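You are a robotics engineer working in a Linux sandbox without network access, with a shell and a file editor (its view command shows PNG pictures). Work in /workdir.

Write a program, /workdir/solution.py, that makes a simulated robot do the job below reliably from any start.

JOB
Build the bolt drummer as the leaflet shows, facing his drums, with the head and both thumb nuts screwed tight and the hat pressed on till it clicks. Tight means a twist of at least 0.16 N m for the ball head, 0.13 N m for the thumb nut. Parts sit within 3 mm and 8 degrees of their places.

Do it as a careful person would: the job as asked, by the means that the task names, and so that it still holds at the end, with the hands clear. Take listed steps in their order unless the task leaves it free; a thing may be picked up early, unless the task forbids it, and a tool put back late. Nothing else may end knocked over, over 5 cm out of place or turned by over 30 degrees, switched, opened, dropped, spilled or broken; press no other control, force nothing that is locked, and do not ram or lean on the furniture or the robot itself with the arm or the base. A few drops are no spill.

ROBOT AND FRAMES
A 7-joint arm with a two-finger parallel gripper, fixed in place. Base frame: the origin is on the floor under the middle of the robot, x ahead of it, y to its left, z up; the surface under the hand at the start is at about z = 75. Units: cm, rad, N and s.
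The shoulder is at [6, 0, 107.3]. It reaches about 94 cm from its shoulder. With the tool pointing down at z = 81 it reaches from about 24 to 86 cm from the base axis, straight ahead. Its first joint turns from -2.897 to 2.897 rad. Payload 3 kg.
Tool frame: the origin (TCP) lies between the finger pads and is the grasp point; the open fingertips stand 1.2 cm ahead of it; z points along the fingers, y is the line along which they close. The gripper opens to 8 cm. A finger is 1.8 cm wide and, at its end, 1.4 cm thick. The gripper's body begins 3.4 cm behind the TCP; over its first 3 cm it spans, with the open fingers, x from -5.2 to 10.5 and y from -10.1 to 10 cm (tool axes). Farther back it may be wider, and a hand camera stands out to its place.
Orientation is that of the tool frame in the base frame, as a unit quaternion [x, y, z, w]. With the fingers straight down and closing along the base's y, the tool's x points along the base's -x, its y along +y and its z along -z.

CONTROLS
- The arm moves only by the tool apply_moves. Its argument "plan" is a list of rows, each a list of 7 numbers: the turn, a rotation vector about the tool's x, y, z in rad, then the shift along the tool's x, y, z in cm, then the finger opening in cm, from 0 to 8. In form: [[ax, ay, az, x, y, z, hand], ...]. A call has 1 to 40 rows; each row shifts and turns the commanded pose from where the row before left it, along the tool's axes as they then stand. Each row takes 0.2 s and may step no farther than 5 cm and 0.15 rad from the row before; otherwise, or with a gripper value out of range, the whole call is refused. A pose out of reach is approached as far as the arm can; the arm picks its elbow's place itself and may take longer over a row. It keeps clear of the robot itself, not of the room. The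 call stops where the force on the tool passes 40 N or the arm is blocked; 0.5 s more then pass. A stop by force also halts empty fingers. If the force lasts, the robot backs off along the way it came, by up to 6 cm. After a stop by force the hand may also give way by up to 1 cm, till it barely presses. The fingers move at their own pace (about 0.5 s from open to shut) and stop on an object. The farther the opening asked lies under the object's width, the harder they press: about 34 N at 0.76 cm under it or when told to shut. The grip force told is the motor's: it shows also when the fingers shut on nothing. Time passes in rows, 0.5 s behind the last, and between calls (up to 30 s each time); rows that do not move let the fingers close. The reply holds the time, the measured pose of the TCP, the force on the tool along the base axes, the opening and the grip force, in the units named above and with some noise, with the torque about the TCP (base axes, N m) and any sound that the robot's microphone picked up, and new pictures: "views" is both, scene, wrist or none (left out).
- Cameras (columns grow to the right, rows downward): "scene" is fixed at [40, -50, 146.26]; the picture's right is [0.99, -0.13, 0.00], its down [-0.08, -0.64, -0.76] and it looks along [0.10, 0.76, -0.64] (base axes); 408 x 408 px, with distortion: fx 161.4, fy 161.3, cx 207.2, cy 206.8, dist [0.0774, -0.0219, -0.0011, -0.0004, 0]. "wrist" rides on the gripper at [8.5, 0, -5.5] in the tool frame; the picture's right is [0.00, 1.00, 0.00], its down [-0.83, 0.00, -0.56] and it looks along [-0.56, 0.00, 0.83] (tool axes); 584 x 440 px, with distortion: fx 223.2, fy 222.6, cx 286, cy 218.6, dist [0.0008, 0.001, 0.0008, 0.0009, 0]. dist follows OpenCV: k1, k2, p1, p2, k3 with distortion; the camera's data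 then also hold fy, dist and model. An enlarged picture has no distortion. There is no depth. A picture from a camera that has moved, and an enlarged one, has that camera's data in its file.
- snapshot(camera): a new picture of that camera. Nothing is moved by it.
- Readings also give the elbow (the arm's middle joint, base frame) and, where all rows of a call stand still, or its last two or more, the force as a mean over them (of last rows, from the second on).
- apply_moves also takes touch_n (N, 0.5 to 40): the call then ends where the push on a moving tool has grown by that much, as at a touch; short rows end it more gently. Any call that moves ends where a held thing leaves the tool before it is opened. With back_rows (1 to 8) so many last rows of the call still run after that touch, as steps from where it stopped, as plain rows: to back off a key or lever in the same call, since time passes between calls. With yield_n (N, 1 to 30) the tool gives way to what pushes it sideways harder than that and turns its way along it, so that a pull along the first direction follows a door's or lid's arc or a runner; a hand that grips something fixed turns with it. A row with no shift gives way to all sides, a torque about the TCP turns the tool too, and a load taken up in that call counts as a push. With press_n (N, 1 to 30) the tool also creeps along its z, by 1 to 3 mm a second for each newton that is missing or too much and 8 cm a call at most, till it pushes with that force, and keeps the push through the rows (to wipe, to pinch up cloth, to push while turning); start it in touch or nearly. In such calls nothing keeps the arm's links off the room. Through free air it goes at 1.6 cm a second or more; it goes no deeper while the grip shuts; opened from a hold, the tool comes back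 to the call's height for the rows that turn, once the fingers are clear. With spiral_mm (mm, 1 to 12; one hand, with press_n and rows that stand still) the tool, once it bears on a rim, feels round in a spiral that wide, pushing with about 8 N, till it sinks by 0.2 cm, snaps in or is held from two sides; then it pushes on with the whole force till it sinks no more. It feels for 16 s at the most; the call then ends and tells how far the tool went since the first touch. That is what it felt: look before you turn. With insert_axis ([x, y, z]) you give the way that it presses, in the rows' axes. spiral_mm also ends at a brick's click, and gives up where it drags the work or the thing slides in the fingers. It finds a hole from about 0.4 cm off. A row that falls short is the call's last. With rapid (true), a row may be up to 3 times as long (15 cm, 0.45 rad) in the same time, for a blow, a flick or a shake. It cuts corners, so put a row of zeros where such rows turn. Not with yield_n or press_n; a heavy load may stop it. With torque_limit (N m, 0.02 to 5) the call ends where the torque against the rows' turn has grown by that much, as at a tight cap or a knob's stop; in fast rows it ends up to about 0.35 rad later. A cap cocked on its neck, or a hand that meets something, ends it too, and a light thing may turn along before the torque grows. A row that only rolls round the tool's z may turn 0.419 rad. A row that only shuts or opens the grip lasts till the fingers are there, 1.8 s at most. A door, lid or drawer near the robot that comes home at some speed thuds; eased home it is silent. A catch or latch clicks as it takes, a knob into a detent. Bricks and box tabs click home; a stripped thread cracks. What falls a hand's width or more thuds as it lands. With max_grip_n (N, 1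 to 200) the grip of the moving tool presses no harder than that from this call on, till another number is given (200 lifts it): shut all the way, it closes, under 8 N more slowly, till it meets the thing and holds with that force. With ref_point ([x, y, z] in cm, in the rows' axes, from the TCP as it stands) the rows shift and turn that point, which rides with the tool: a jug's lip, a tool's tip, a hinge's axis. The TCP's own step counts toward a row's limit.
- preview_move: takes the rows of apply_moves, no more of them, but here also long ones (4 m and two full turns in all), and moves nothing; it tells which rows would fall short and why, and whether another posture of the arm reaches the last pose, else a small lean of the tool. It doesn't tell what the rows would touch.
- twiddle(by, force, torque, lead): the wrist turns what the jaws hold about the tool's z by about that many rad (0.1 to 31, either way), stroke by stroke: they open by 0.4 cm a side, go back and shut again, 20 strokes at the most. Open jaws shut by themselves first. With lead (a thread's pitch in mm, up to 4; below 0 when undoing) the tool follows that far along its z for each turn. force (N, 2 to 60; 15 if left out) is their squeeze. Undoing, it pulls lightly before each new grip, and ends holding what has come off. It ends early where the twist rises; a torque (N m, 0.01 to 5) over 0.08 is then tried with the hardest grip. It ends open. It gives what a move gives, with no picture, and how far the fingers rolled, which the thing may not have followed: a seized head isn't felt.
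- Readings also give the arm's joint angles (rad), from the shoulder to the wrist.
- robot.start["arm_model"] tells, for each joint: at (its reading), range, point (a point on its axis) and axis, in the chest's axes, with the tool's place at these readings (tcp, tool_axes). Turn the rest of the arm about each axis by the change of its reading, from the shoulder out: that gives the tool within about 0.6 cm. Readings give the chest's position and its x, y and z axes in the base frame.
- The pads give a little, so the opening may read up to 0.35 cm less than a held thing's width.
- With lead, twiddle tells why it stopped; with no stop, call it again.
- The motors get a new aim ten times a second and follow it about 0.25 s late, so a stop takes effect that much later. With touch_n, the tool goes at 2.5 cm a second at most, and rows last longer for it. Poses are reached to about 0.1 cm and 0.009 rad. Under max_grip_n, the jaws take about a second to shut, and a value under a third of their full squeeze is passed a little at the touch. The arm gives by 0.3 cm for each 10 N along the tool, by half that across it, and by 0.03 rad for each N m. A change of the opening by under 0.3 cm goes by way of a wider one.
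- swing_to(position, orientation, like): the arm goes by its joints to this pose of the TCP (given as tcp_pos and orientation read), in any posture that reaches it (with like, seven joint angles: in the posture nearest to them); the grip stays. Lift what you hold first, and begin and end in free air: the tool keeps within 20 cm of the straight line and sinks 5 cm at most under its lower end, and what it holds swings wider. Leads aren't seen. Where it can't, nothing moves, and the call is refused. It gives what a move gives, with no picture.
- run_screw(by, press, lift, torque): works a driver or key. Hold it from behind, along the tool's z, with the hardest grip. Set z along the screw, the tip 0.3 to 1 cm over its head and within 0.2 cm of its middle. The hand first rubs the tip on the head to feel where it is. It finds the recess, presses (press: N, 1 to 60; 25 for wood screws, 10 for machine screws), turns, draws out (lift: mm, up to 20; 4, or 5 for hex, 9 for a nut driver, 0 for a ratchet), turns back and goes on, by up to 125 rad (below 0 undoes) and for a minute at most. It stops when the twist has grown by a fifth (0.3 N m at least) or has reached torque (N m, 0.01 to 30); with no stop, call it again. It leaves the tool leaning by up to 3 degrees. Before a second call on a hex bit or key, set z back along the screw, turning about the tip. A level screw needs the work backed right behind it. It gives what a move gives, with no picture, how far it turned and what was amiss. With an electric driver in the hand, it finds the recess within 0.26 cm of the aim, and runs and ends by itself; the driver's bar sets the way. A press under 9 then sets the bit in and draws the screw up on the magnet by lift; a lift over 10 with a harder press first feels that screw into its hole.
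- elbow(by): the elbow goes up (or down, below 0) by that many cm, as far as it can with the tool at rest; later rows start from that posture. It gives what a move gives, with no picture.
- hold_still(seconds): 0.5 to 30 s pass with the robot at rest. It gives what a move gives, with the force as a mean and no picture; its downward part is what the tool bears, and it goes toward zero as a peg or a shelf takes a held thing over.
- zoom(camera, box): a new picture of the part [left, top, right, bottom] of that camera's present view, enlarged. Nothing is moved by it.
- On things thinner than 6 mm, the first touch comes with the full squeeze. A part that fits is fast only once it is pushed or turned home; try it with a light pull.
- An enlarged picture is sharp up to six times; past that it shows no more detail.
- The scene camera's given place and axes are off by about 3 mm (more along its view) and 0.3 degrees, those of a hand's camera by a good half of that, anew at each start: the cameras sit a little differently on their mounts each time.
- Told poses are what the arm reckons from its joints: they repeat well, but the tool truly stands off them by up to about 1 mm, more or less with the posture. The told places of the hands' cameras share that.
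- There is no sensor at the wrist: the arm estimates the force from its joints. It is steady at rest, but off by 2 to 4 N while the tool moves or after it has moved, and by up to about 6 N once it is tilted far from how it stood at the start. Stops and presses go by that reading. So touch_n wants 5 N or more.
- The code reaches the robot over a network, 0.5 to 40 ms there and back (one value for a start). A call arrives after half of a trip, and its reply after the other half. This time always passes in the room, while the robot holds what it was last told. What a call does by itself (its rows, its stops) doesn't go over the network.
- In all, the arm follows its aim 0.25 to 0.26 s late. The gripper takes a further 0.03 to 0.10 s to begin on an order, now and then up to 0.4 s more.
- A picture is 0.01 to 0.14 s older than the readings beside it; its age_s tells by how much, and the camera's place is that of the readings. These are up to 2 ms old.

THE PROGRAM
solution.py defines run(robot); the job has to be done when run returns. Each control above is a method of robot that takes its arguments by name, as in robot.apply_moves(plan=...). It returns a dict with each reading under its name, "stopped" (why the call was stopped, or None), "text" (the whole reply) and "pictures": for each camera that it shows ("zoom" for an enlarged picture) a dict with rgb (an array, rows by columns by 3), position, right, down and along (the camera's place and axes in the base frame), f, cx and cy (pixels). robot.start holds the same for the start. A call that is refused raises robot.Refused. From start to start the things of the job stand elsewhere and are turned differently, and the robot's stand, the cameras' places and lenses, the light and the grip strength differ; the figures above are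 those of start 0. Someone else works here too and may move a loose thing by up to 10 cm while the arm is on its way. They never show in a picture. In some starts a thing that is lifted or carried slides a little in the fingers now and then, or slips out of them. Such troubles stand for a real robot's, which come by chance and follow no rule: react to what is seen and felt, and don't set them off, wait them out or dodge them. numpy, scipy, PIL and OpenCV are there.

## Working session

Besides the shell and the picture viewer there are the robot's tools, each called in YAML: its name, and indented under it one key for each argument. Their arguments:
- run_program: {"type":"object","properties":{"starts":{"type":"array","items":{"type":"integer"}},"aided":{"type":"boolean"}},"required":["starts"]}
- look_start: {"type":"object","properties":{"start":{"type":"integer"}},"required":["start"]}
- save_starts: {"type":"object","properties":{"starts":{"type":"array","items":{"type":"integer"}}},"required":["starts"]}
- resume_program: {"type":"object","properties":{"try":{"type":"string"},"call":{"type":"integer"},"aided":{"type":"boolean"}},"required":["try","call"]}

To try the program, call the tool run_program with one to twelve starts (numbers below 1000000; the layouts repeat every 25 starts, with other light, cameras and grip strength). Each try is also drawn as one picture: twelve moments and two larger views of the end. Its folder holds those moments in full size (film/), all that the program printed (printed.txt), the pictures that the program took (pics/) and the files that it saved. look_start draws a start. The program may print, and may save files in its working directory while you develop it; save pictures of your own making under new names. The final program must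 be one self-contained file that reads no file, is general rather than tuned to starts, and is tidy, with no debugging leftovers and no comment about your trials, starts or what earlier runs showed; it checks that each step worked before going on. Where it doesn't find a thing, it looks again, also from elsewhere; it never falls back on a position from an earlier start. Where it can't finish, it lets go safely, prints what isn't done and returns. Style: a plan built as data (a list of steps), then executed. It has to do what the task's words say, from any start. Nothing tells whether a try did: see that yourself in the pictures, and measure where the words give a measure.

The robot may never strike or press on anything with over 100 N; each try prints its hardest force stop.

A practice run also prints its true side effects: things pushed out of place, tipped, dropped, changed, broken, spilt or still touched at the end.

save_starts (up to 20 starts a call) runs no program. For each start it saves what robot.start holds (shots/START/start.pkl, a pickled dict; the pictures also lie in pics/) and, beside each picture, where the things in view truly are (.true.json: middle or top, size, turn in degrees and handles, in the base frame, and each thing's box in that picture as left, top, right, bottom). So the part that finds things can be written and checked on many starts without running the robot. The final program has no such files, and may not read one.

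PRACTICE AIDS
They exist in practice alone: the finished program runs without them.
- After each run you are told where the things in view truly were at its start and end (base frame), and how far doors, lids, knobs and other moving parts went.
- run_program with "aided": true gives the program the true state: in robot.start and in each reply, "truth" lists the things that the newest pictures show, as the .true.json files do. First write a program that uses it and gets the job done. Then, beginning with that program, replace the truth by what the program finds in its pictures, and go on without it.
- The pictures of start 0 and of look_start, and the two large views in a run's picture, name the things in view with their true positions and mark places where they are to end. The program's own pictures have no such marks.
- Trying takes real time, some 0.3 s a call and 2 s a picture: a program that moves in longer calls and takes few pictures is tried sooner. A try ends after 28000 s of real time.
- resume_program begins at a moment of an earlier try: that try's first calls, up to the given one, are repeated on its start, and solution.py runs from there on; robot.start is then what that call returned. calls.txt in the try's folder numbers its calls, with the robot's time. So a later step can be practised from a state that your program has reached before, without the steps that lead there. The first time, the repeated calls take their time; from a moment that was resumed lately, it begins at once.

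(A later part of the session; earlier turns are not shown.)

```bash
cd /workdir && wc -l src/*.py && cat src/j_build.py
```

```text
    90 src/a_head.py
   219 src/b_shapes.py
   265 src/c_parts.py
   242 src/d_sight.py
   238 src/e_find.py
   122 src/f_reach.py
   169 src/g_arm.py
   152 src/h_bench.py
   240 src/i_plan.py
   162 src/i_rescue.py
   411 src/j_build.py
    54 src/k_job.py
  2364 total


# ---------------------------------------------------------------- handling the parts

HARDEST = 200  # grip
SIDESTEPS = [(-6.5, 0, -1), (0, 6, -1), (0, -6, -1), (4, 0, -4)]  # to a second place to look from, in the tool's axes
SECOND_LOOKS = [(-4, -5, 8), (4, -5, 8)]  # from a post's tip
NUDGES = [(0, 0), (0.1, 0), (-0.1, 0), (0, 0.1), (0, -0.1)]  # tries at a post, along and across the camera's view


class Hold(NamedTuple):
    """A part in the fingers."""
    name: str
    pose: np.ndarray  # in the tool's frame
    width: float
    pinch: tuple

    @property
    def kind(self):
        return KIT[self.name]

    @property
    def load(self):
        cloud = self.kind.shape.cloud
        return [Block(carry(self.pose, corners(*zip(cloud.min(0), cloud.max(0)))))]


class Handler:
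    """Picks parts up and puts them down."""

    def __init__(self, arm, bench):
        self.arm, self.bench, self.hold, self.shunned, self.last_seen = arm, bench, None, [], None

    def planner(self, name, part=None):
        return Planner(KIT[name], self.bench.room(part), self.arm.shoulder, self.shunned)

    def look_twice(self, near, points):
        """Views of some points from beside a tool pose (from two sides, if that pose hides them), then from the pose."""
        arm, room, load, views = self.arm, self.bench.room(), self.hold.load if self.hold else (), []
        fars = [shift(z=3) @ near @ shift(*step) for step in SIDESTEPS]
        fars = [shift(z=max(room.headroom(far, 8, 1.2), room.rise(far, load, 1.5))) @ far for far in fars]
        *hidden, blind = [room.hides(points.mean(0), arm.camera(tool)) for tool in (*fars, near)]
        order = np.argsort(np.minimum(arm.strain(fars), 9) + (0, 0.8, 0.8, 1.5) + 3 * np.array(hidden))
        for pose in *(fars[i] for i in order[:1 + blind]), near:
            arm.travel(pose, room, load)
            views.append(arm.look(points))
        return views

    def fetch(self, name, seat):
        """Takes a loose part in a grasp that suits its seat; where there is none, it first lays the part otherwise."""
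        for _ in range(4):
            if self.arm.crooked:
                self.arm.straighten()
            part = self.bench.find(name, self.last_seen)
            self.last_seen = part.middle
            move, opening = self.approach(part, seat)
            self.pick(part, move.grasp, opening)
            if move.seat is seat:
                return
            self.park(move.seat)
        raise Setback("it can't be laid so as to suit its seat")

    def plan(self, part, seat):
        return self.planner(part.name, part).plan(part.pose, seat)

    def approach(self, part, seat):
        """Goes over a part and measures it there; tells the move to make with it, and the opening to take it with."""
        arm, move = self.arm, self.plan(part, seat)
        for _ in range(3):
            arm.opening = min(move.grasp.span + 2.5, 8) if move else 8.0
            near = shift(z=5) @ part.pose @ move.grasp.pose if move else self.bench.stations(part.middle, [Z * 8])[0]
            self.inspect(part, near)
            planner = self.planner(part.name, part)
            for again in (False, True):
                move = self.plan(part, seat) if again else move
                opening = move and planner.opening(part, move.grasp)
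                if opening and np.abs(shift(z=5) @ part.pose @ move.grasp.pose - near)[:3, :3].max() < 0.3:
                    return move, opening
            if move is None:
                break
        raise Setback("there is no way to take it")

    def inspect(self, part, near):
        """Measures a loose part anew from close by; where it is not there, it is struck off."""
        bench, shape = self.bench, part.kind.shape
        views = self.look_twice(near, about(carry(part.pose, shape.centre), shape.radius + 1))
        views, covers = [view.reduced(part.middle) for view in views], FITTINGS + bench.bodies(part)
        swept = sweep(shape, [part.pose], views, (1.2 * X, 1.2 * Y), 0.1, covers)
        seen = likelier(*(settled(part.name, pose, views, covers, 0.25) for pose in (part.pose, swept)))
        if seen.support < 0.4:
            seen = likelier(seen, *searched_about(part.middle, views, part.name, covers))
        for names, share in (([part.name], 1), (sorted(set(bench.unbuilt) - {part.name}), 1 / 3)):
            rivals = judged(guesses_about(part.middle, views, names, share), views, covers, 3)
            seen = likelier(seen, rivals[0]) if rivals else seen
        still_there = fit(seen.kind.shape, seen.pose, views[1:], loose(0.001, 0.05), 0.1, covers).support > 0.2
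        if not (still_there and believable(seen, views, covers)):
            bench.strike_off(part)
            raise Setback("it is not where it was seen")
        if seen.name != part.name:
            bench.strike_off(part)
            self.last_seen = bench.enter(seen)
            raise Setback(f"that is a {seen.name}")
        part.pose, part.support, part.proof = seen.pose, seen.support, seen.proof

    def pick(self, part, grasp, opening):
        arm, tool = self.arm, part.pose @ grasp.pose
        arm.opening = opening
        arm.move(shift(z=5) @ tool, shift(z=2.5) @ tool, pace=2.0)
        arm.settle(shift(z=2.5) @ tool)
        arm.feel(tool, 0.3)
        self.shunned.append(tool)
        if length(arm.tool[:3, 3] - tool[:3, 3]) > 0.3:
            raise Setback("the fingers met something on their way down")
        arm.grip(0, max_grip_n=part.kind.squeeze)
        if arm.shut or not grasp.width - 0.5 < arm.width < grasp.width + 0.35:
            arm.grip(opening)
            raise Setback("the fingers did not close on it")
        self.shunned.pop()
        self.bench.loose.remove(part)
        x, _, z = carry(inverse(arm.tool) @ tool, grasp.pinch) - grasp.pinch
        self.hold = Hold(part.name, shift(x, 0, z) @ inverse(grasp.closed), grasp.width, grasp.pinch)
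        arm.rise(1.5, pace=0.5)
        self.check_hold()

    def check_hold(self):
        if self.arm.shut:
            self.hold, self.last_seen = None, self.arm.tool[:3, 3]
            raise Setback("it slipped from the fingers")

    def measure_hold(self, view):
        """Settles how the part lies in the fingers, where it may have slid or swung."""
        tool, shape = self.arm.tool, self.hold.kind.shape
        pose, pinch, across = tool @ self.hold.pose, carry(tool, self.hold.pinch), tool[:3, 1]
        down, level = across * across[2] - Z, np.cross(across, Z)
        swung = [shift(*0.35 * down) @ nudged(pose, pinch, np.append(across * swing, np.zeros(3)))
                 for swing in np.arange(-0.7, 0.71, 0.07)]
        starts = pose, sweep(shape, swung, [view], [0.45 * down], 0.08), sweep(shape, [pose], [view], [0.6 * level], 0.08)
        freedom = loose((0.02, 0.06, 0.02), (0.1, 0.05, 0.1), tool)
        match = likelier(*(fit(shape, start, [view], freedom, 0.2, pivot=pinch) for start in starts), margin=1.5)
        if match.support > 0.2:
            self.hold = self.hold._replace(pose=inverse(tool) @ match.pose)

    def measure_post(self, views, tip):
        """Moves the arm's origin so that the post or stud with that tip is where the views show it."""
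        shape, pose = next((part.body for part in self.bench.built if gap_to(tip, [part.body]) < 0.1), (PLINTH, HERE))
        covers = [body for body in self.bench.bodies() if body[0] is not shape]
        views[-1].covers.append((self.hold.kind.shape, self.arm.tool @ self.hold.pose))
        swept = sweep(shape, [pose], views, (0.6 * X, 0.6 * Y), 0.06, covers)
        match = likelier(*(fit(shape, start, views, loose(0.001, 0.1), 0.15, covers, tip) for start in (pose, swept)))
        if match.support > 0.15:
            self.arm.origin = self.arm.origin @ shift(*(carry(match.pose @ inverse(pose), tip) - tip)[:2])

    def seating(self, seat, near=None):
        """The tool's pose with the held part on a seat, and how far above that to let go."""
        seat = seat._replace(slack=seat.slack + 0.3)
        _, pose, height = self.planner(self.hold.name).put(self.hold.pose, self.hold.width, seat, near)
        if pose is None:
            raise Setback("it lies in the fingers so that it can't be put there")
        return pose @ inverse(self.hold.pose), height

    def aim(self, seat):
        """Carries the part over a seat and measures both; tells their seating."""
        kind, tool = self.hold.kind, self.seating(seat, self.arm.tool if self.over(seat) else None)[0]
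        trunk = carry(seat.pose, kind.trunk)
        tip, over = np.append(trunk.mean(0)[:2], trunk[:, 2].min() + seat.lead), shift(z=seat.lead + seat.slack + 1.6)
        views = self.look_twice(over @ tool, np.vstack([about(tip, 2.2), carry(over @ seat.pose, kind.shape.cloud)]))
        self.check_hold()
        self.measure_hold(views[-1])
        if seat.lead:
            self.measure_post(views, tip)
        return self.seating(seat, tool)

    def over(self, seat):
        return length((self.arm.tool @ self.hold.pose - seat.pose)[:2, 3]) < 1

    def enter(self, seat):
        """Brings the held part onto the end of its post; tells their seating."""
        arm = self.arm
        for nudge in NUDGES:
            tool, height = self.aim(seat)
            along = unit((arm.camera(tool).eye - tool[:3, 3]) * (1, 1, 0))
            tool = shift(*nudge[0] * along + nudge[1] * np.cross(Z, along)) @ tool
            arm.move(shift(z=seat.lead + 1.6) @ tool, shift(z=seat.lead + 0.4) @ tool, pace=1.0)
            arm.settle(shift(z=seat.lead + 0.4) @ tool)
            arm.feel(shift(z=max(seat.lead - 0.7, height)) @ tool, 0.12)
            self.check_hold()
            if arm.tool[2, 3] - tool[2, 3] < seat.lead - min(0.42, 0.55 * seat.lead):
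                return tool, height
            arm.move(shift(z=seat.lead + 1.6) @ tool, pace=1.0)
        raise Setback("it does not go onto its post")

    def let_go(self):
        """Opens the fingers and lifts them a little."""
        self.arm.grip(self.arm.width + LETTING_GO + 0.08)
        self.hold = None
        self.arm.rise(1.5, pace=0.5)

    def park(self, seat):
        """Puts the held part down on the board; one that is to topple there counts as missing."""
        tool, height = self.aim(seat)
        self.arm.move(shift(z=seat.slack + 1.6) @ tool)
        self.arm.feel(shift(z=height + 0.03) @ tool, 0.15)
        self.check_hold()
        part = Part(self.hold.name, self.arm.tool @ self.hold.pose)
        self.bench.loose += [] if seat.slack else [part]
        self.last_seen = part.middle
        self.let_go()

    def set_down(self):
        """Puts the held part down on a free place of the board, however it lies in the fingers."""
        arm, room, hold = self.arm, self.bench.room(), self.hold
        spots = self.planner(hold.name).free_spots()
        cloud = carry(placed(arm.tool, np.zeros(3)) @ hold.pose, hold.kind.shape.cloud)
        tool = placed(arm.tool, -np.append(cloud.mean(0)[:2], cloud[:, 2].min() + 0.2))
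        tools = [shift(*spot) @ turn(Z * yaw) @ tool for spot in spots for yaw in np.arange(-3, 3, 0.5)]
        heights = np.array([room.headroom(tool, hold.width + LETTING_GO) for tool in tools])
        best = np.argmin(np.minimum(arm.strain(tools), 9) + 3 * heights)
        arm.travel(shift(z=heights[best] + 2) @ tools[best], room, hold.load)
        arm.feel(shift(z=heights[best]) @ tools[best], 0.2)
        self.last_seen = arm.tool[:3, 3]
        self.let_go()

    def recover(self):
        """Leaves the hand empty and clear of everything."""
        for _ in range(3):
            with suppress(Setback):
                if self.hold:
                    self.check_hold()
                    self.set_down()
                return self.arm.rise(max(self.bench.room().headroom(self.arm.tool, self.arm.width, 2.0), 3.0))
            with suppress(Setback):
                self.arm.straighten()


# ---------------------------------------------------------------- building

class Thread(NamedTuple):
    pitch: float
    entry: float  # how far above its seat the part takes
    grip: float  # how far above its seat the fingers turn it
    spare: float  # turns beyond its seat that quick strokes may go
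    twist: float  # what it must hold against, in N m


class Step(NamedTuple):
    action: str  # a method of Builder
    name: str  # of the part
    seat: Seat
    thread: Thread = None


class Builder(Handler):
    """Carries out steps."""

    def __init__(self, arm, bench):
        super().__init__(arm, bench)
        self.part = None  # the step's part, once it is on its post

    def do(self, step):
        self.part, self.shunned, self.last_seen = None, [], None
        for _ in range(7):
            try:
                return getattr(self, step.action)(step)
            except Setback as setback:
                print(f"{step.name}: {setback}")
                self.recover()
        raise Failure(f"the {step.name} could not be put on")

    def put_on(self, name, seat):
        """Fetches a part and lets it down its post, unless that is done."""
        if not self.part:
            self.fetch(name, seat)
            tool, height = self.enter(seat)
            self.arm.feel(shift(z=height + 0.03) @ tool, 0.3)
            self.leave(Part(name, tool @ self.hold.pose))

    def leave(self, part):
        self.part = part
        self.bench.built.append(part)
        self.let_go()

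    def take_back(self, trouble, seen=True):
        """Counts the step's part as loose again, or as missing."""
        self.bench.built.remove(self.part)
        self.bench.loose += [self.part] * seen
        self.part, self.last_seen = None, self.part.middle
        raise Setback(trouble)

    def gauge(self, seat, expected=0.3):
        """Tells how far the step's part is above a seat; where that is more than expected, it looks from elsewhere too."""
        arm, part, shape = self.arm, self.part, self.part.kind.shape
        arm.rise(max(seat.pose[2, 3] + seat.lead + part.kind.height + 2.5 - arm.tool[2, 3], 1.0))
        points = np.vstack([about(carry(shift(z=z) @ seat.pose, shape.centre), shape.radius) for z in (0, seat.lead)])
        covers = FITTINGS + self.bench.bodies(part)
        rest = shift(*carry(seat.pose, Z * part.kind.height / 2) - part.middle) @ part.pose
        yaws = np.arange(-0.5, 0.51, 0.1) if part.kind.sides else [0]
        guesses = [shift(z=seat.lead / 2) @ rest @ turn(Z * yaw) for yaw in yaws]
        freedom, heights = loose((0.02, 0.02, 0.08), (0.03, 0.03, 0.15)), []
        for station in None, *self.bench.stations(seat.pose[:3, 3] + seat.lead * Z, SECOND_LOOKS):
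            if station is not None:
                self.bench.visit(station)
            view = arm.look(points)
            swept = sweep(shape, guesses, [view], [Z * (seat.lead / 2 + 0.3)], 0.06, covers)
            match = likelier(*(fit(shape, pose, [view], freedom, 0.15, covers, pose[:3, 3]) for pose in (rest, swept)))
            if match.support > 0.22:
                part.pose = match.pose
                heights.append(part.middle[2] - carry(rest, Z * part.kind.height / 2)[2])
                if abs(heights[-1]) <= expected or len(heights) > 1:
                    break
        if not heights:
            self.take_back("it is not on its post", seen=False)
        return heights[-1]

    def slide_on(self, step):
        self.put_on(step.name, step.seat)
        if abs(self.gauge(step.seat)) > 0.3:
            self.take_back("it does not lie on its seat")
        if self.part.kind.sides == 1 and length(turn_between(step.seat.pose, self.part.pose)) > deg(4.5):
            self.take_back("it has turned on its way down")

    def press_on(self, step):
        arm = self.arm
        if not self.part:
            self.fetch(step.name, step.seat)
            arm.clicked = False
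            tool, _ = self.enter(step.seat)
            self.press(shift(z=-0.8) @ tool)
            self.leave(Part(step.name, tool @ self.hold.pose))
        self.gauge(step.seat)
        if not arm.clicked:
            top = self.bench.stations(carry(step.seat.pose, Z * self.part.kind.height), [Z * 1.2])[0]
            arm.opening = 0.0
            arm.travel(shift(z=1.5) @ top, self.bench.room())
            self.press(shift(z=-0.8) @ top)
            arm.rise(2.0)
        if not arm.clicked:
            raise Setback("it has not clicked")

    def press(self, limit):
        """Goes down in small steps till something clicks or bears hard, or down to a limit."""
        arm = self.arm
        free = arm.reading["ft_force"][2]
        for _ in range(int((arm.tool[2, 3] - limit[2, 3]) / 0.1)):
            if arm.clicked or arm.reading["ft_force"][2] - free > 20:
                return
            arm.run_rows(arm.rows(arm.tool, shift(z=-0.1) @ arm.tool, 1.0))

    def screw_on(self, step):
        seat, thread = step.seat, step.thread
        self.put_on(step.name, Seat(shift(z=thread.entry) @ seat.pose, seat.lead - thread.entry))
        height = self.gauge(seat, thread.entry + 0.3)
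        wrench = Wrench(self.arm, self.bench.room(self.part), self.part, seat.pose[2, 3] + thread.grip)
        wrench.take_up(self.bench.room())
        wrench.run_down(2 * np.pi * ((thread.entry if height > 0.3 else max(height, 0)) / thread.pitch + thread.spare))
        tight = wrench.tighten(thread.twist)
        self.arm.rise(1.5, pace=0.5)
        if not tight:
            raise Setback("it is not yet tight")
        if self.gauge(seat, 0.25) > 0.25:
            raise Setback("it binds above its seat")


class Wrench:
    """The upright hand turning a part on its post, stroke by stroke, within the angle that is free for it."""

    def __init__(self, arm, room, part, z):
        self.arm, width = arm, part.kind.pinches[0].width
        self.shut, self.opened = max(width - 1.0, 0), width + 0.6
        out = part.pose[:3, 3] - arm.shoulder
        tools = [downward(np.arctan2(out[1], out[0]) - roll, (*part.pose[:2, 3], z)) for roll in np.arange(-3.2, 1.7, 0.05)]
        free = np.isfinite(arm.strain(tools)) & [room.headroom(tool, self.opened, 0.15) <= 0 for tool in tools]
        runs = [list(run) for is_free, run in groupby(range(len(tools)), free.__getitem__) if is_free]
        run = max(runs, key=len, default=[])
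        if len(run) < 8:
            raise Failure(f"there is no room to turn the {part.name}")
        spare = max((len(run) - 60) // 2, 0)
        self.start, self.angle = tools[run[spare]], 0.05 * (len(run) - 1 - 2 * spare)

    def take_up(self, room):
        self.arm.opening = self.opened
        self.arm.travel(shift(z=3) @ self.start, room)
        self.arm.settle(shift(z=3) @ self.start)
        self.arm.grip(self.opened, max_grip_n=HARDEST)
        self.arm.feel(self.start, 0.3)
        self.arm.settle(self.start)

    def stroke(self, by):
        """The rows that grip, bear down a little and turn, then open and go back."""
        count = int(np.ceil(by / 0.4))
        forth = [(0, 0), (0, 0.06), *[(by / count, 0)] * count, (0, 0)]
        back = [(0, 0), (0, 0), (0, -0.06), *[(-by / count, 0)] * count, (0, 0)]
        return [[0, 0, roll, 0, 0, down, opening]
                for rows, opening in ((forth, self.shut), (back, self.opened)) for roll, down in rows]

    def run_down(self, angle):
        count = int(np.ceil(angle / self.angle))
        for _ in range(count):
            if not self.arm.run_rows(self.stroke(angle / count)):
                trouble = self.arm.reading["stopped"]
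                self.arm.grip(self.opened)
                raise Setback(trouble)

    def tighten(self, twist):
        """Has the wrist try the part in the middle of the free angle; tells whether it held against that twist."""
        stroke = min(self.angle, 0.6)
        for margin in (1.2, 1.1, 1.03):
            self.arm.move(self.start @ turn(Z * (self.angle - stroke) / 2))
            reply = self.arm.call("twiddle", by=stroke, force=60, torque=margin * twist)
            if "rose to the torque asked for" in reply["text"]:
                return True
        return False
```

```bash
cd /workdir && cat src/g_arm.py src/i_rescue.py
```

```text
# ---------------------------------------------------------------- the arm

class Setback(Exception):
    """Something did not go as planned; the step can be taken up anew."""


class Failure(Exception):
    """The job can't go on."""


class Arm:
    """Moves the tool and takes pictures, reckoning in the frame of origin."""

    def __init__(self, robot):
        self.robot, self.reading = robot, dict(robot.start)
        self.origin, self.correction, self.opening, self.clicked = np.eye(4), np.eye(4), 8.0, False
        self.lens = robot.snapshot(camera="wrist")["pictures"]["wrist"]
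        self.mount = inverse(self.tool) @ told_pose(self.lens)

    def call(self, control, **arguments):
        try:
            reply = getattr(self.robot, control)(**arguments)
        except self.robot.Refused as refusal:
            raise Setback(str(refusal)) from refusal
        self.reading.update(reply)
        self.clicked |= any(line.startswith("heard") and ("snap" in line or "click" in line)
                            for line in reply["text"].splitlines())
        return reply

    @property
    def tool(self):
        axes = Rotation.from_quat(self.reading["orientation"]).as_matrix().T
        return inverse(self.origin) @ frame(*axes, self.reading["tcp_pos"])

    @property
    def shoulder(self):
        return carry(inverse(self.origin), np.add(self.reading["chest position"], SHOULDER))

    @property
    def width(self):
        return self.reading["grip_width"]

    @property
    def shut(self):
        """Whether the fingers have closed on nothing."""
        return self.width < 0.06

    @property
    def fingers(self):
        return fingers(round(self.width, 1)), self.tool

    def strain(self, tools):
        return Posture(np.asarray(tools), self.shoulder).strain

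    def rows(self, start, end, pace):
        """A straight way from one pose to another."""
        way, rotation = end[:3, 3] - start[:3, 3], turn_between(start, end)
        count = int(max(1, np.ceil(length(way) / pace), np.ceil(length(rotation) / 0.14)))
        return [[*rotation / count, *way @ (start @ turn(rotation * i / count))[:3, :3] / count, self.opening]
                for i in range(count)]

    def rest(self, count=1):
        return [[0.0] * 6 + [self.opening]] * int(count)

    def run_rows(self, rows, **options):
        """Tells whether all rows ran without a stop."""
        for first in range(0, len(rows), 40):
            if self.call("apply_moves", plan=np.array(rows[first:first + 40]).tolist(), **options)["stopped"]:
                return False
        return True

    def move(self, *poses, pace=4.5):
        """Goes through some poses in free air."""
        poses, rows = [self.tool, *poses], []
        for a, b in zip(poses, poses[1:]):
            upright = length((b - a)[:2, 3]) < 0.3 < abs(b[2, 3] - a[2, 3])
            rows += self.rest(upright and bool(rows)) + self.rows(a, b, pace) + self.rest(upright)
        if not self.run_rows(rows + self.rest(not upright)):
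            raise Setback(self.reading["stopped"])

    def settle(self, pose):
        """Takes up the small rest of the way to a pose."""
        for _ in range(4):
            if length(self.tool[:3, 3] - pose[:3, 3]) < 0.05 and length(turn_between(self.tool, pose)) < 0.008:
                return
            self.move(pose)
        if length(self.tool[:3, 3] - pose[:3, 3]) > 0.2 or length(turn_between(self.tool, pose)) > 0.03:
            raise Setback("the arm falls short of its aim")

    def feel(self, pose, pace):
        """Goes slowly to a pose, and tells whether it got there without meeting anything."""
        for _ in range(6):
            before = self.tool[:3, 3]
            if self.run_rows(self.rows(self.tool, pose, pace), touch_n=7):
                return True
            if length(self.tool[:3, 3] - before) < 0.15 or self.shut:
                break
        return False

    def rise(self, height, pace=2.0):
        self.move(shift(z=height) @ self.tool, pace=pace)

    def travel(self, goal, room, load=()):
        """Goes to a pose over the things in the room; load are blocks that ride on the tool."""
        poses = way_between(self.tool, goal, self.shoulder)
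        ends, opening = (poses[0][2, 3], goal[2, 3]), max(self.opening, self.width)
        poses = [shift(z=min(ends) - pose[2, 3]) @ pose for pose in poses]
        needed = min(ends) + np.array([max(room.headroom(pose, opening, 1.2), room.rise(pose, load, 1.5)) for pose in poses])
        needed[[0, -1]] = np.maximum(needed[[0, -1]], ends)
        spacing = length((poses[1] - poses[0])[:2, 3]) + 8 * length(turn_between(poses[0], poses[1]))
        apart = np.abs(np.subtract.outer(*[np.arange(len(poses))] * 2))
        heights = (needed - 0.5 * spacing * np.maximum(apart - 1, 0)).max(1)
        poses = [shift(z=height - pose[2, 3]) @ pose for pose, height in zip(poses, heights)]
        self.move(*poses, pace=3.0 if load else 4.8)
        if length(self.tool[:3, 3] - poses[-1][:3, 3]) > 1.0 or length(turn_between(self.tool, goal)) > 0.08:
            raise Setback("the arm falls short of its aim")
        if heights[-1] > goal[2, 3] + 0.1:
            self.move(goal, pace=3.0)

    @property
    def crooked(self):
        """Whether the elbow has strayed from over the way to the wrist."""
        way = Posture(self.tool, self.shoulder).wrist - self.shoulder
        aside = unit(np.cross(Z, way)) @ (carry(inverse(self.origin), self.reading["elbow"]) - self.shoulder)
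        return abs(aside) > 8 or abs(self.reading["joint angles"][2]) > 1.3

    def straighten(self):
        """Goes to a place high over the desk's near side, in a posture with the elbow up."""
        self.rise(max(103 - self.tool[2, 3], 0), pace=4.0)
        out = unit(-self.shoulder * (1, 1, 0))
        home = downward(np.arctan2(out[1], out[0]), (*(self.shoulder + 48 * out)[:2], 104))
        self.move(*way_between(self.tool, home, self.shoulder))
        home = self.origin @ home
        self.call("swing_to", position=home[:3, 3].tolist(),
                  orientation=Rotation.from_matrix(home[:3, :3]).as_quat().tolist(),
                  like=[float(np.arctan2(-home[1, 0], -home[0, 0])), 0, 0, 2.3, 0, 0.9, 0])

    def grip(self, opening, **options):
        self.opening = float(np.clip(opening, 0, 8))
        self.run_rows(self.rest(2), **options)

    def camera(self, tool):
        return View(self.lens, tool @ self.mount @ self.correction)

    def look(self, points):
        """A picture by the wrist camera, enlarged so as to hold these points."""
        camera = self.camera(self.tool)
        pixels, whole = camera.project(points), camera.size / 2
        low, high = np.clip(pixels.min(0), 0, 2 * whole), np.clip(pixels.max(0), 0, 2 * whole)
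        half = np.clip(((high - low) / 2 / whole).max(), 1 / 6, 1) * whole
        middle = np.clip((low + high) / 2, half, 2 * whole - half)
        reply = self.robot.zoom(camera="wrist", box=[*map(float, middle - half), *map(float, middle + half)])
        return self.view(reply["pictures"]["zoom"], [self.fingers])

    def view(self, picture, covers=()):
        return View(picture, inverse(self.origin) @ told_pose(picture) @ self.correction, covers)

    def calibrate(self):
        """Finds how the wrist camera truly sits from where it sees the open fingers; tells whether it did."""
        tool, pads = self.tool, pad_edges(self.width)
        views = [self.look(carry(tool, [(0.3, side * (self.width / 2 + 0.5), -0.2)])) for side in (-1, 1)]
        views, camera = [self.view(view.picture) for view in views], views[0].pose
        seen = sweep(pads, [tool], views, camera[:3, :3].T * [[0.6], [0.6], [0.9]], 0.08)
        match = fit(pads, seen, views, loose(0.001, 0.25, camera), 0.1, pivot=camera[:3, 3])
        if match.support > 0.5:
            self.correction = self.correction @ inverse(camera) @ tool @ inverse(match.pose) @ camera
        return match.support > 0.5


# ---------------------------------------------------------------- getting at a part that is hemmed in

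ROUGH_TURNS = np.array([downward(heading, (0, 0, 0), lean) @ turn(X * tilt) for heading, lean, tilt in
                        product(deg(np.arange(0, 360, 10)), deg([-40, -27, -14, 0, 14, 27, 40, 52, 62]), deg([-16, 0, 16]))])
COMPASS = ring(np.zeros(3), Z, 1, 0.78)[0]


def thinned(points, cell):
    return points[np.unique(np.rint(points / cell), axis=0, return_index=True)[1]]


def bites(cloud):
    """For a part's points in the tool's axes: places of the tool at which the pads close on it, its widths, and costs."""
    aims = thinned(cloud, (0.4, 2.0, 0.3))
    x, y, z = np.float32(cloud.T[:, None] - aims.T[..., None])

    def extent(chosen):
        return np.where(chosen, y, 0).min(1, keepdims=True), np.where(chosen, y, 0).max(1, keepdims=True)

    between, low, high = (np.abs(x) < 0.95) & (z < 0.4), 0, 0
    for _ in range(3):
        taken = between & (y > low - 2.2) & (y < high + 2.2)
        low, high = extent(taken)
    on_pad = taken & (np.abs(x) < 0.65) & (z < 0.17) & (z > -1.4)
    inner_low, inner_high = extent(on_pad)
    touches = on_pad & (y < inner_low + 0.08), on_pad & (y > inner_high - 0.08)
    left, right = (np.stack([(x * touch).sum(1), (z * touch).sum(1)], 1) / touch.sum(1)[:, None] for touch in touches)
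    width = (high - low)[:, 0]
    slant = (width - (inner_high - inner_low)[:, 0]) / np.minimum(0.5 * width + 1e-3, 0.6)
    skew = length(left - right) / (width + 0.5)
    good = (width > 0.12) & (slant < 0.4) & (skew < 0.55) & ((z * taken).min(1) > -3.6)
    return (aims + (low + high) / 2 * Y - 0.8 * Z)[good], width[good], (4 * slant + 3 * skew + 0.25 / (width + 0.1) + 0.2 * width)[good]


def thickets(tips, widths, points):
    """For some places of the tool, whether points in its axes lie plainly within the fingers or the palm."""
    x, y, z = np.float32(points.T[:, None] - tips.T[..., None])
    x, y = np.abs(x), np.abs(y)
    out = y - widths[:, None] / 2
    in_fingers = (x < 0.95) & (z < 1.25) & (out > 0.2) & (out < np.maximum(1.7, 1.5 - 0.48 * z))
    return np.where(z > -3.3, in_fingers, (x < 1.9) & (y < 10.3)).any(1)


class Maze:
    """The ways to draw a part out from among other things, on a grid of shifts (x, y, up)."""
    CELL, SIZE, START = 0.2, (47, 47, 60), np.array([23, 23, 0])

    def __init__(self, shape, pose, room):
        cloud = carry(pose, shape.cloud)
        meetings = self.cells(room.near(cloud, 4.8)[:, None] - carry(pose, shape.core)).reshape(-1, 3)
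        meetings = np.ravel_multi_index(meetings[((meetings >= 0) & (meetings < self.SIZE)).all(1)].T, self.SIZE)
        cells = np.arange(np.prod(self.SIZE)).reshape(self.SIZE)
        shifts, cloud = self.shifts(cells), thinned(cloud, 0.4)
        sunk = (ground_under(cloud + shifts[:, :, :1]) - cloud[:, 2]).max(-1, keepdims=True)
        grounded = shifts[..., 2] < sunk - max(sunk[tuple(self.START)], 0) - 0.1
        self.snags = 0.05 * np.bincount(meetings, minlength=cells.size) + 3 * grounded.ravel()
        steps = np.array([step for step in product((-1, 0, 1), (-1, 0, 1), (0, 1)) if any(step)])
        starts = np.tile(cells[1:-1, 1:-1, :-1].reshape(-1, 1), len(steps))
        ends = starts + steps @ cells.strides // cells.itemsize
        tolls = self.snags[ends] + 0.25 * self.CELL * length(steps[:, :2]) + 1e-4
        graph = csr_matrix((tolls.ravel(), (ends.ravel(), starts.ravel())), (cells.size, cells.size))
        self.costs, self.onward, _ = dijkstra(graph, indices=cells[..., -1].ravel(), return_predecessors=True, min_only=True)

    def cells(self, shifts):
        return np.rint(shifts / self.CELL).astype(int) + self.START

    def shifts(self, cells):
        return self.CELL * (np.stack(np.unravel_index(cells, self.SIZE), -1) - self.START)

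    def line(self, end):
        return list(np.ravel_multi_index(self.cells(np.linspace(0 * end, end, 1 + int(length(end) / self.CELL))).T, self.SIZE))

    def way(self, first):
        """The cost of the best way out that begins with that shift, and its shifts till it goes straight up."""
        chain = self.line(first)
        cost = self.snags[chain[1:]].sum() + 0.25 * length(first[:2]) + self.costs[chain[-1]]
        while self.onward[chain[-1]] >= 0:
            chain.append(self.onward[chain[-1]])
        path = self.shifts(chain)
        last = np.flatnonzero(length(np.diff(path[:, :2], axis=0))).max(initial=-1) + 1
        return cost, tuple(path[last::-2][::-1])


class Rescuer(Planner):
    """Finds ways to get a part out from among other things, however it then lies in the fingers."""

    def passes(self, tool, opening, path):
        """Whether the hand can follow a path of shifts and then rise."""
        tool = shift(z=self.lowness(tool[None])[0] + 0.02) @ tool
        return (self.room.headroom(shift(*path[-1]) @ tool, opening, 0.05) <= 0
                and not any(self.room.in_hand(shift(*step) @ tool, opening, 0.03) for step in path[:-1]))

    def rough_grasps(self, pose):
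        """Tool poses at which the pads close on some of the part, its width there, and the least that they cost."""
        cloud, found = carry(pose, self.kind.shape.cloud), []
        near = thinned(self.room.near(cloud, 13), 0.45)
        turns = shift(*cloud.mean(0)) @ ROUGH_TURNS
        for tool in turns[np.isfinite(self.bounds(turns, 2.5))]:
            tips, widths, costs = bites(carry(inverse(tool), cloud))
            free = ~thickets(tips, widths, carry(inverse(tool), near))
            found += [(tool @ shift(*tip), *rest) for tip, *rest in zip(tips[free], widths[free], costs[free])]
        tools, widths, costs = map(np.array, zip(*found)) if found else (np.zeros((0, 4, 4)), [], [])
        return tools, widths, costs + self.bounds(tools) + 0.15 * length(tools[:, :3, 3] - cloud.mean(0))

    def snatch(self, pose):
        """The best rough grasp on the part and the opening to come with; None where there is none."""
        tools, widths, bounds = self.rough_grasps(pose)
        room, maze = self.room.plus((self.kind.shape, pose)), Maze(self.kind.shape, pose, self.room)
        ways = sorted(map(maze.way, [0 * Z, *(3 * COMPASS + 0.2 * Z)]), key=lambda way: way[0])

        def cost_of(i):
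            tool, width, held = tools[i], widths[i], inverse(pose) @ tools[i]
            for back in 0, 2, 4:
                grasp = Grasp(held, held, (0, 0, 0.8), width, width, 0, back)
                cost, opening = self.pick_cost(tool, grasp, room)
                for toll, path in [ways[0], maze.way(-max(back, 2) * tool[:3, 2]), *ways[1:]] if opening else ():
                    if toll < ways[0][0] + 2 and self.passes(tool, width, path):
                        return bounds[i] + cost + 0.2 * back + toll - ways[0][0], (grasp._replace(path=path), opening)
            return np.inf, None

        return cheapest(bounds, cost_of, 40)[2]

    def behind(self, cloud, tool, way):
        """The tool moved so that its shut fingers stand just behind some points, to push them that way."""
        low, high = cloud[:, 2].min(), cloud[:, 2].max()
        tips = carry(tool, fingers(0.0).cloud)
        rise = Z * (low + min(0.35 * (high - low), 0.5) - tips[:, 2].min())
        tips = (tips + rise)[(tips + rise)[:, 2] < high + 0.2]
        aside = (cloud.mean(0) - tips.mean(0)) * (1, 1, 0)
        aside -= way * (aside @ way)
        return shift(*rise + aside + way * ((cloud @ way).min() - (tips @ way).max() - 0.25)) @ tool

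    def shove(self, pose):
        """The best push of the part toward the open: the tool's poses on its way there, and the shift; or None."""
        cloud, maze = carry(pose, self.kind.shape.cloud), Maze(self.kind.shape, pose, self.room)
        room, tall = self.room.plus((self.kind.shape, pose)), KDTree(self.room.points[self.room.points[:, 2] > PLATE + 2.5, :2])
        turns, pushes = shift(*cloud.mean(0)) @ ROUGH_TURNS[1::3], []
        for tool in turns[np.isfinite(self.bounds(turns, 2.5))]:
            for way in tool[:3, 1], -tool[:3, 1], np.cross(tool[:3, 1], Z), np.cross(Z, tool[:3, 1]):
                start = self.behind(cloud, tool, way)
                for by in 1.5, 3, 4.4:
                    gain = np.diff(np.minimum(tall.query(cloud.mean(0)[:2] + [[0], [by]] * way[:2])[0], 6))[0]
                    if (worth := gain + 0.3 * by - maze.snags[maze.line(by * way)[1:]].sum()) > 0:
                        pushes.append((start, (by + 0.25) * way, worth))
        if not pushes:
            return None
        starts, ways, worths = map(np.array, zip(*pushes))
        bounds = 0.3 * self.bounds(starts) - worths + [2 * self.repeats(start) for start in starts]

        def cost_of(i):
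            start = shift(z=self.lowness(starts[i:i + 1])[0] + 0.02) @ starts[i]
            for back in (0, 2, 4) if not room.in_hand(start, 0, 0.08) else ():
                if room.headroom(start @ shift(z=-back), 0, 0.08) <= 0:
                    way = np.linspace(ways[i], 0 * Z, 6, False)
                    if not any(self.room.in_hand(shift(*step) @ start, 0, 0.08) for step in way):
                        return bounds[i] + 0.1 * back, (starts[i] @ shift(z=-back), starts[i], ways[i])
                    break
            return np.inf, None

        return cheapest(bounds, cost_of, 10)[2]
```

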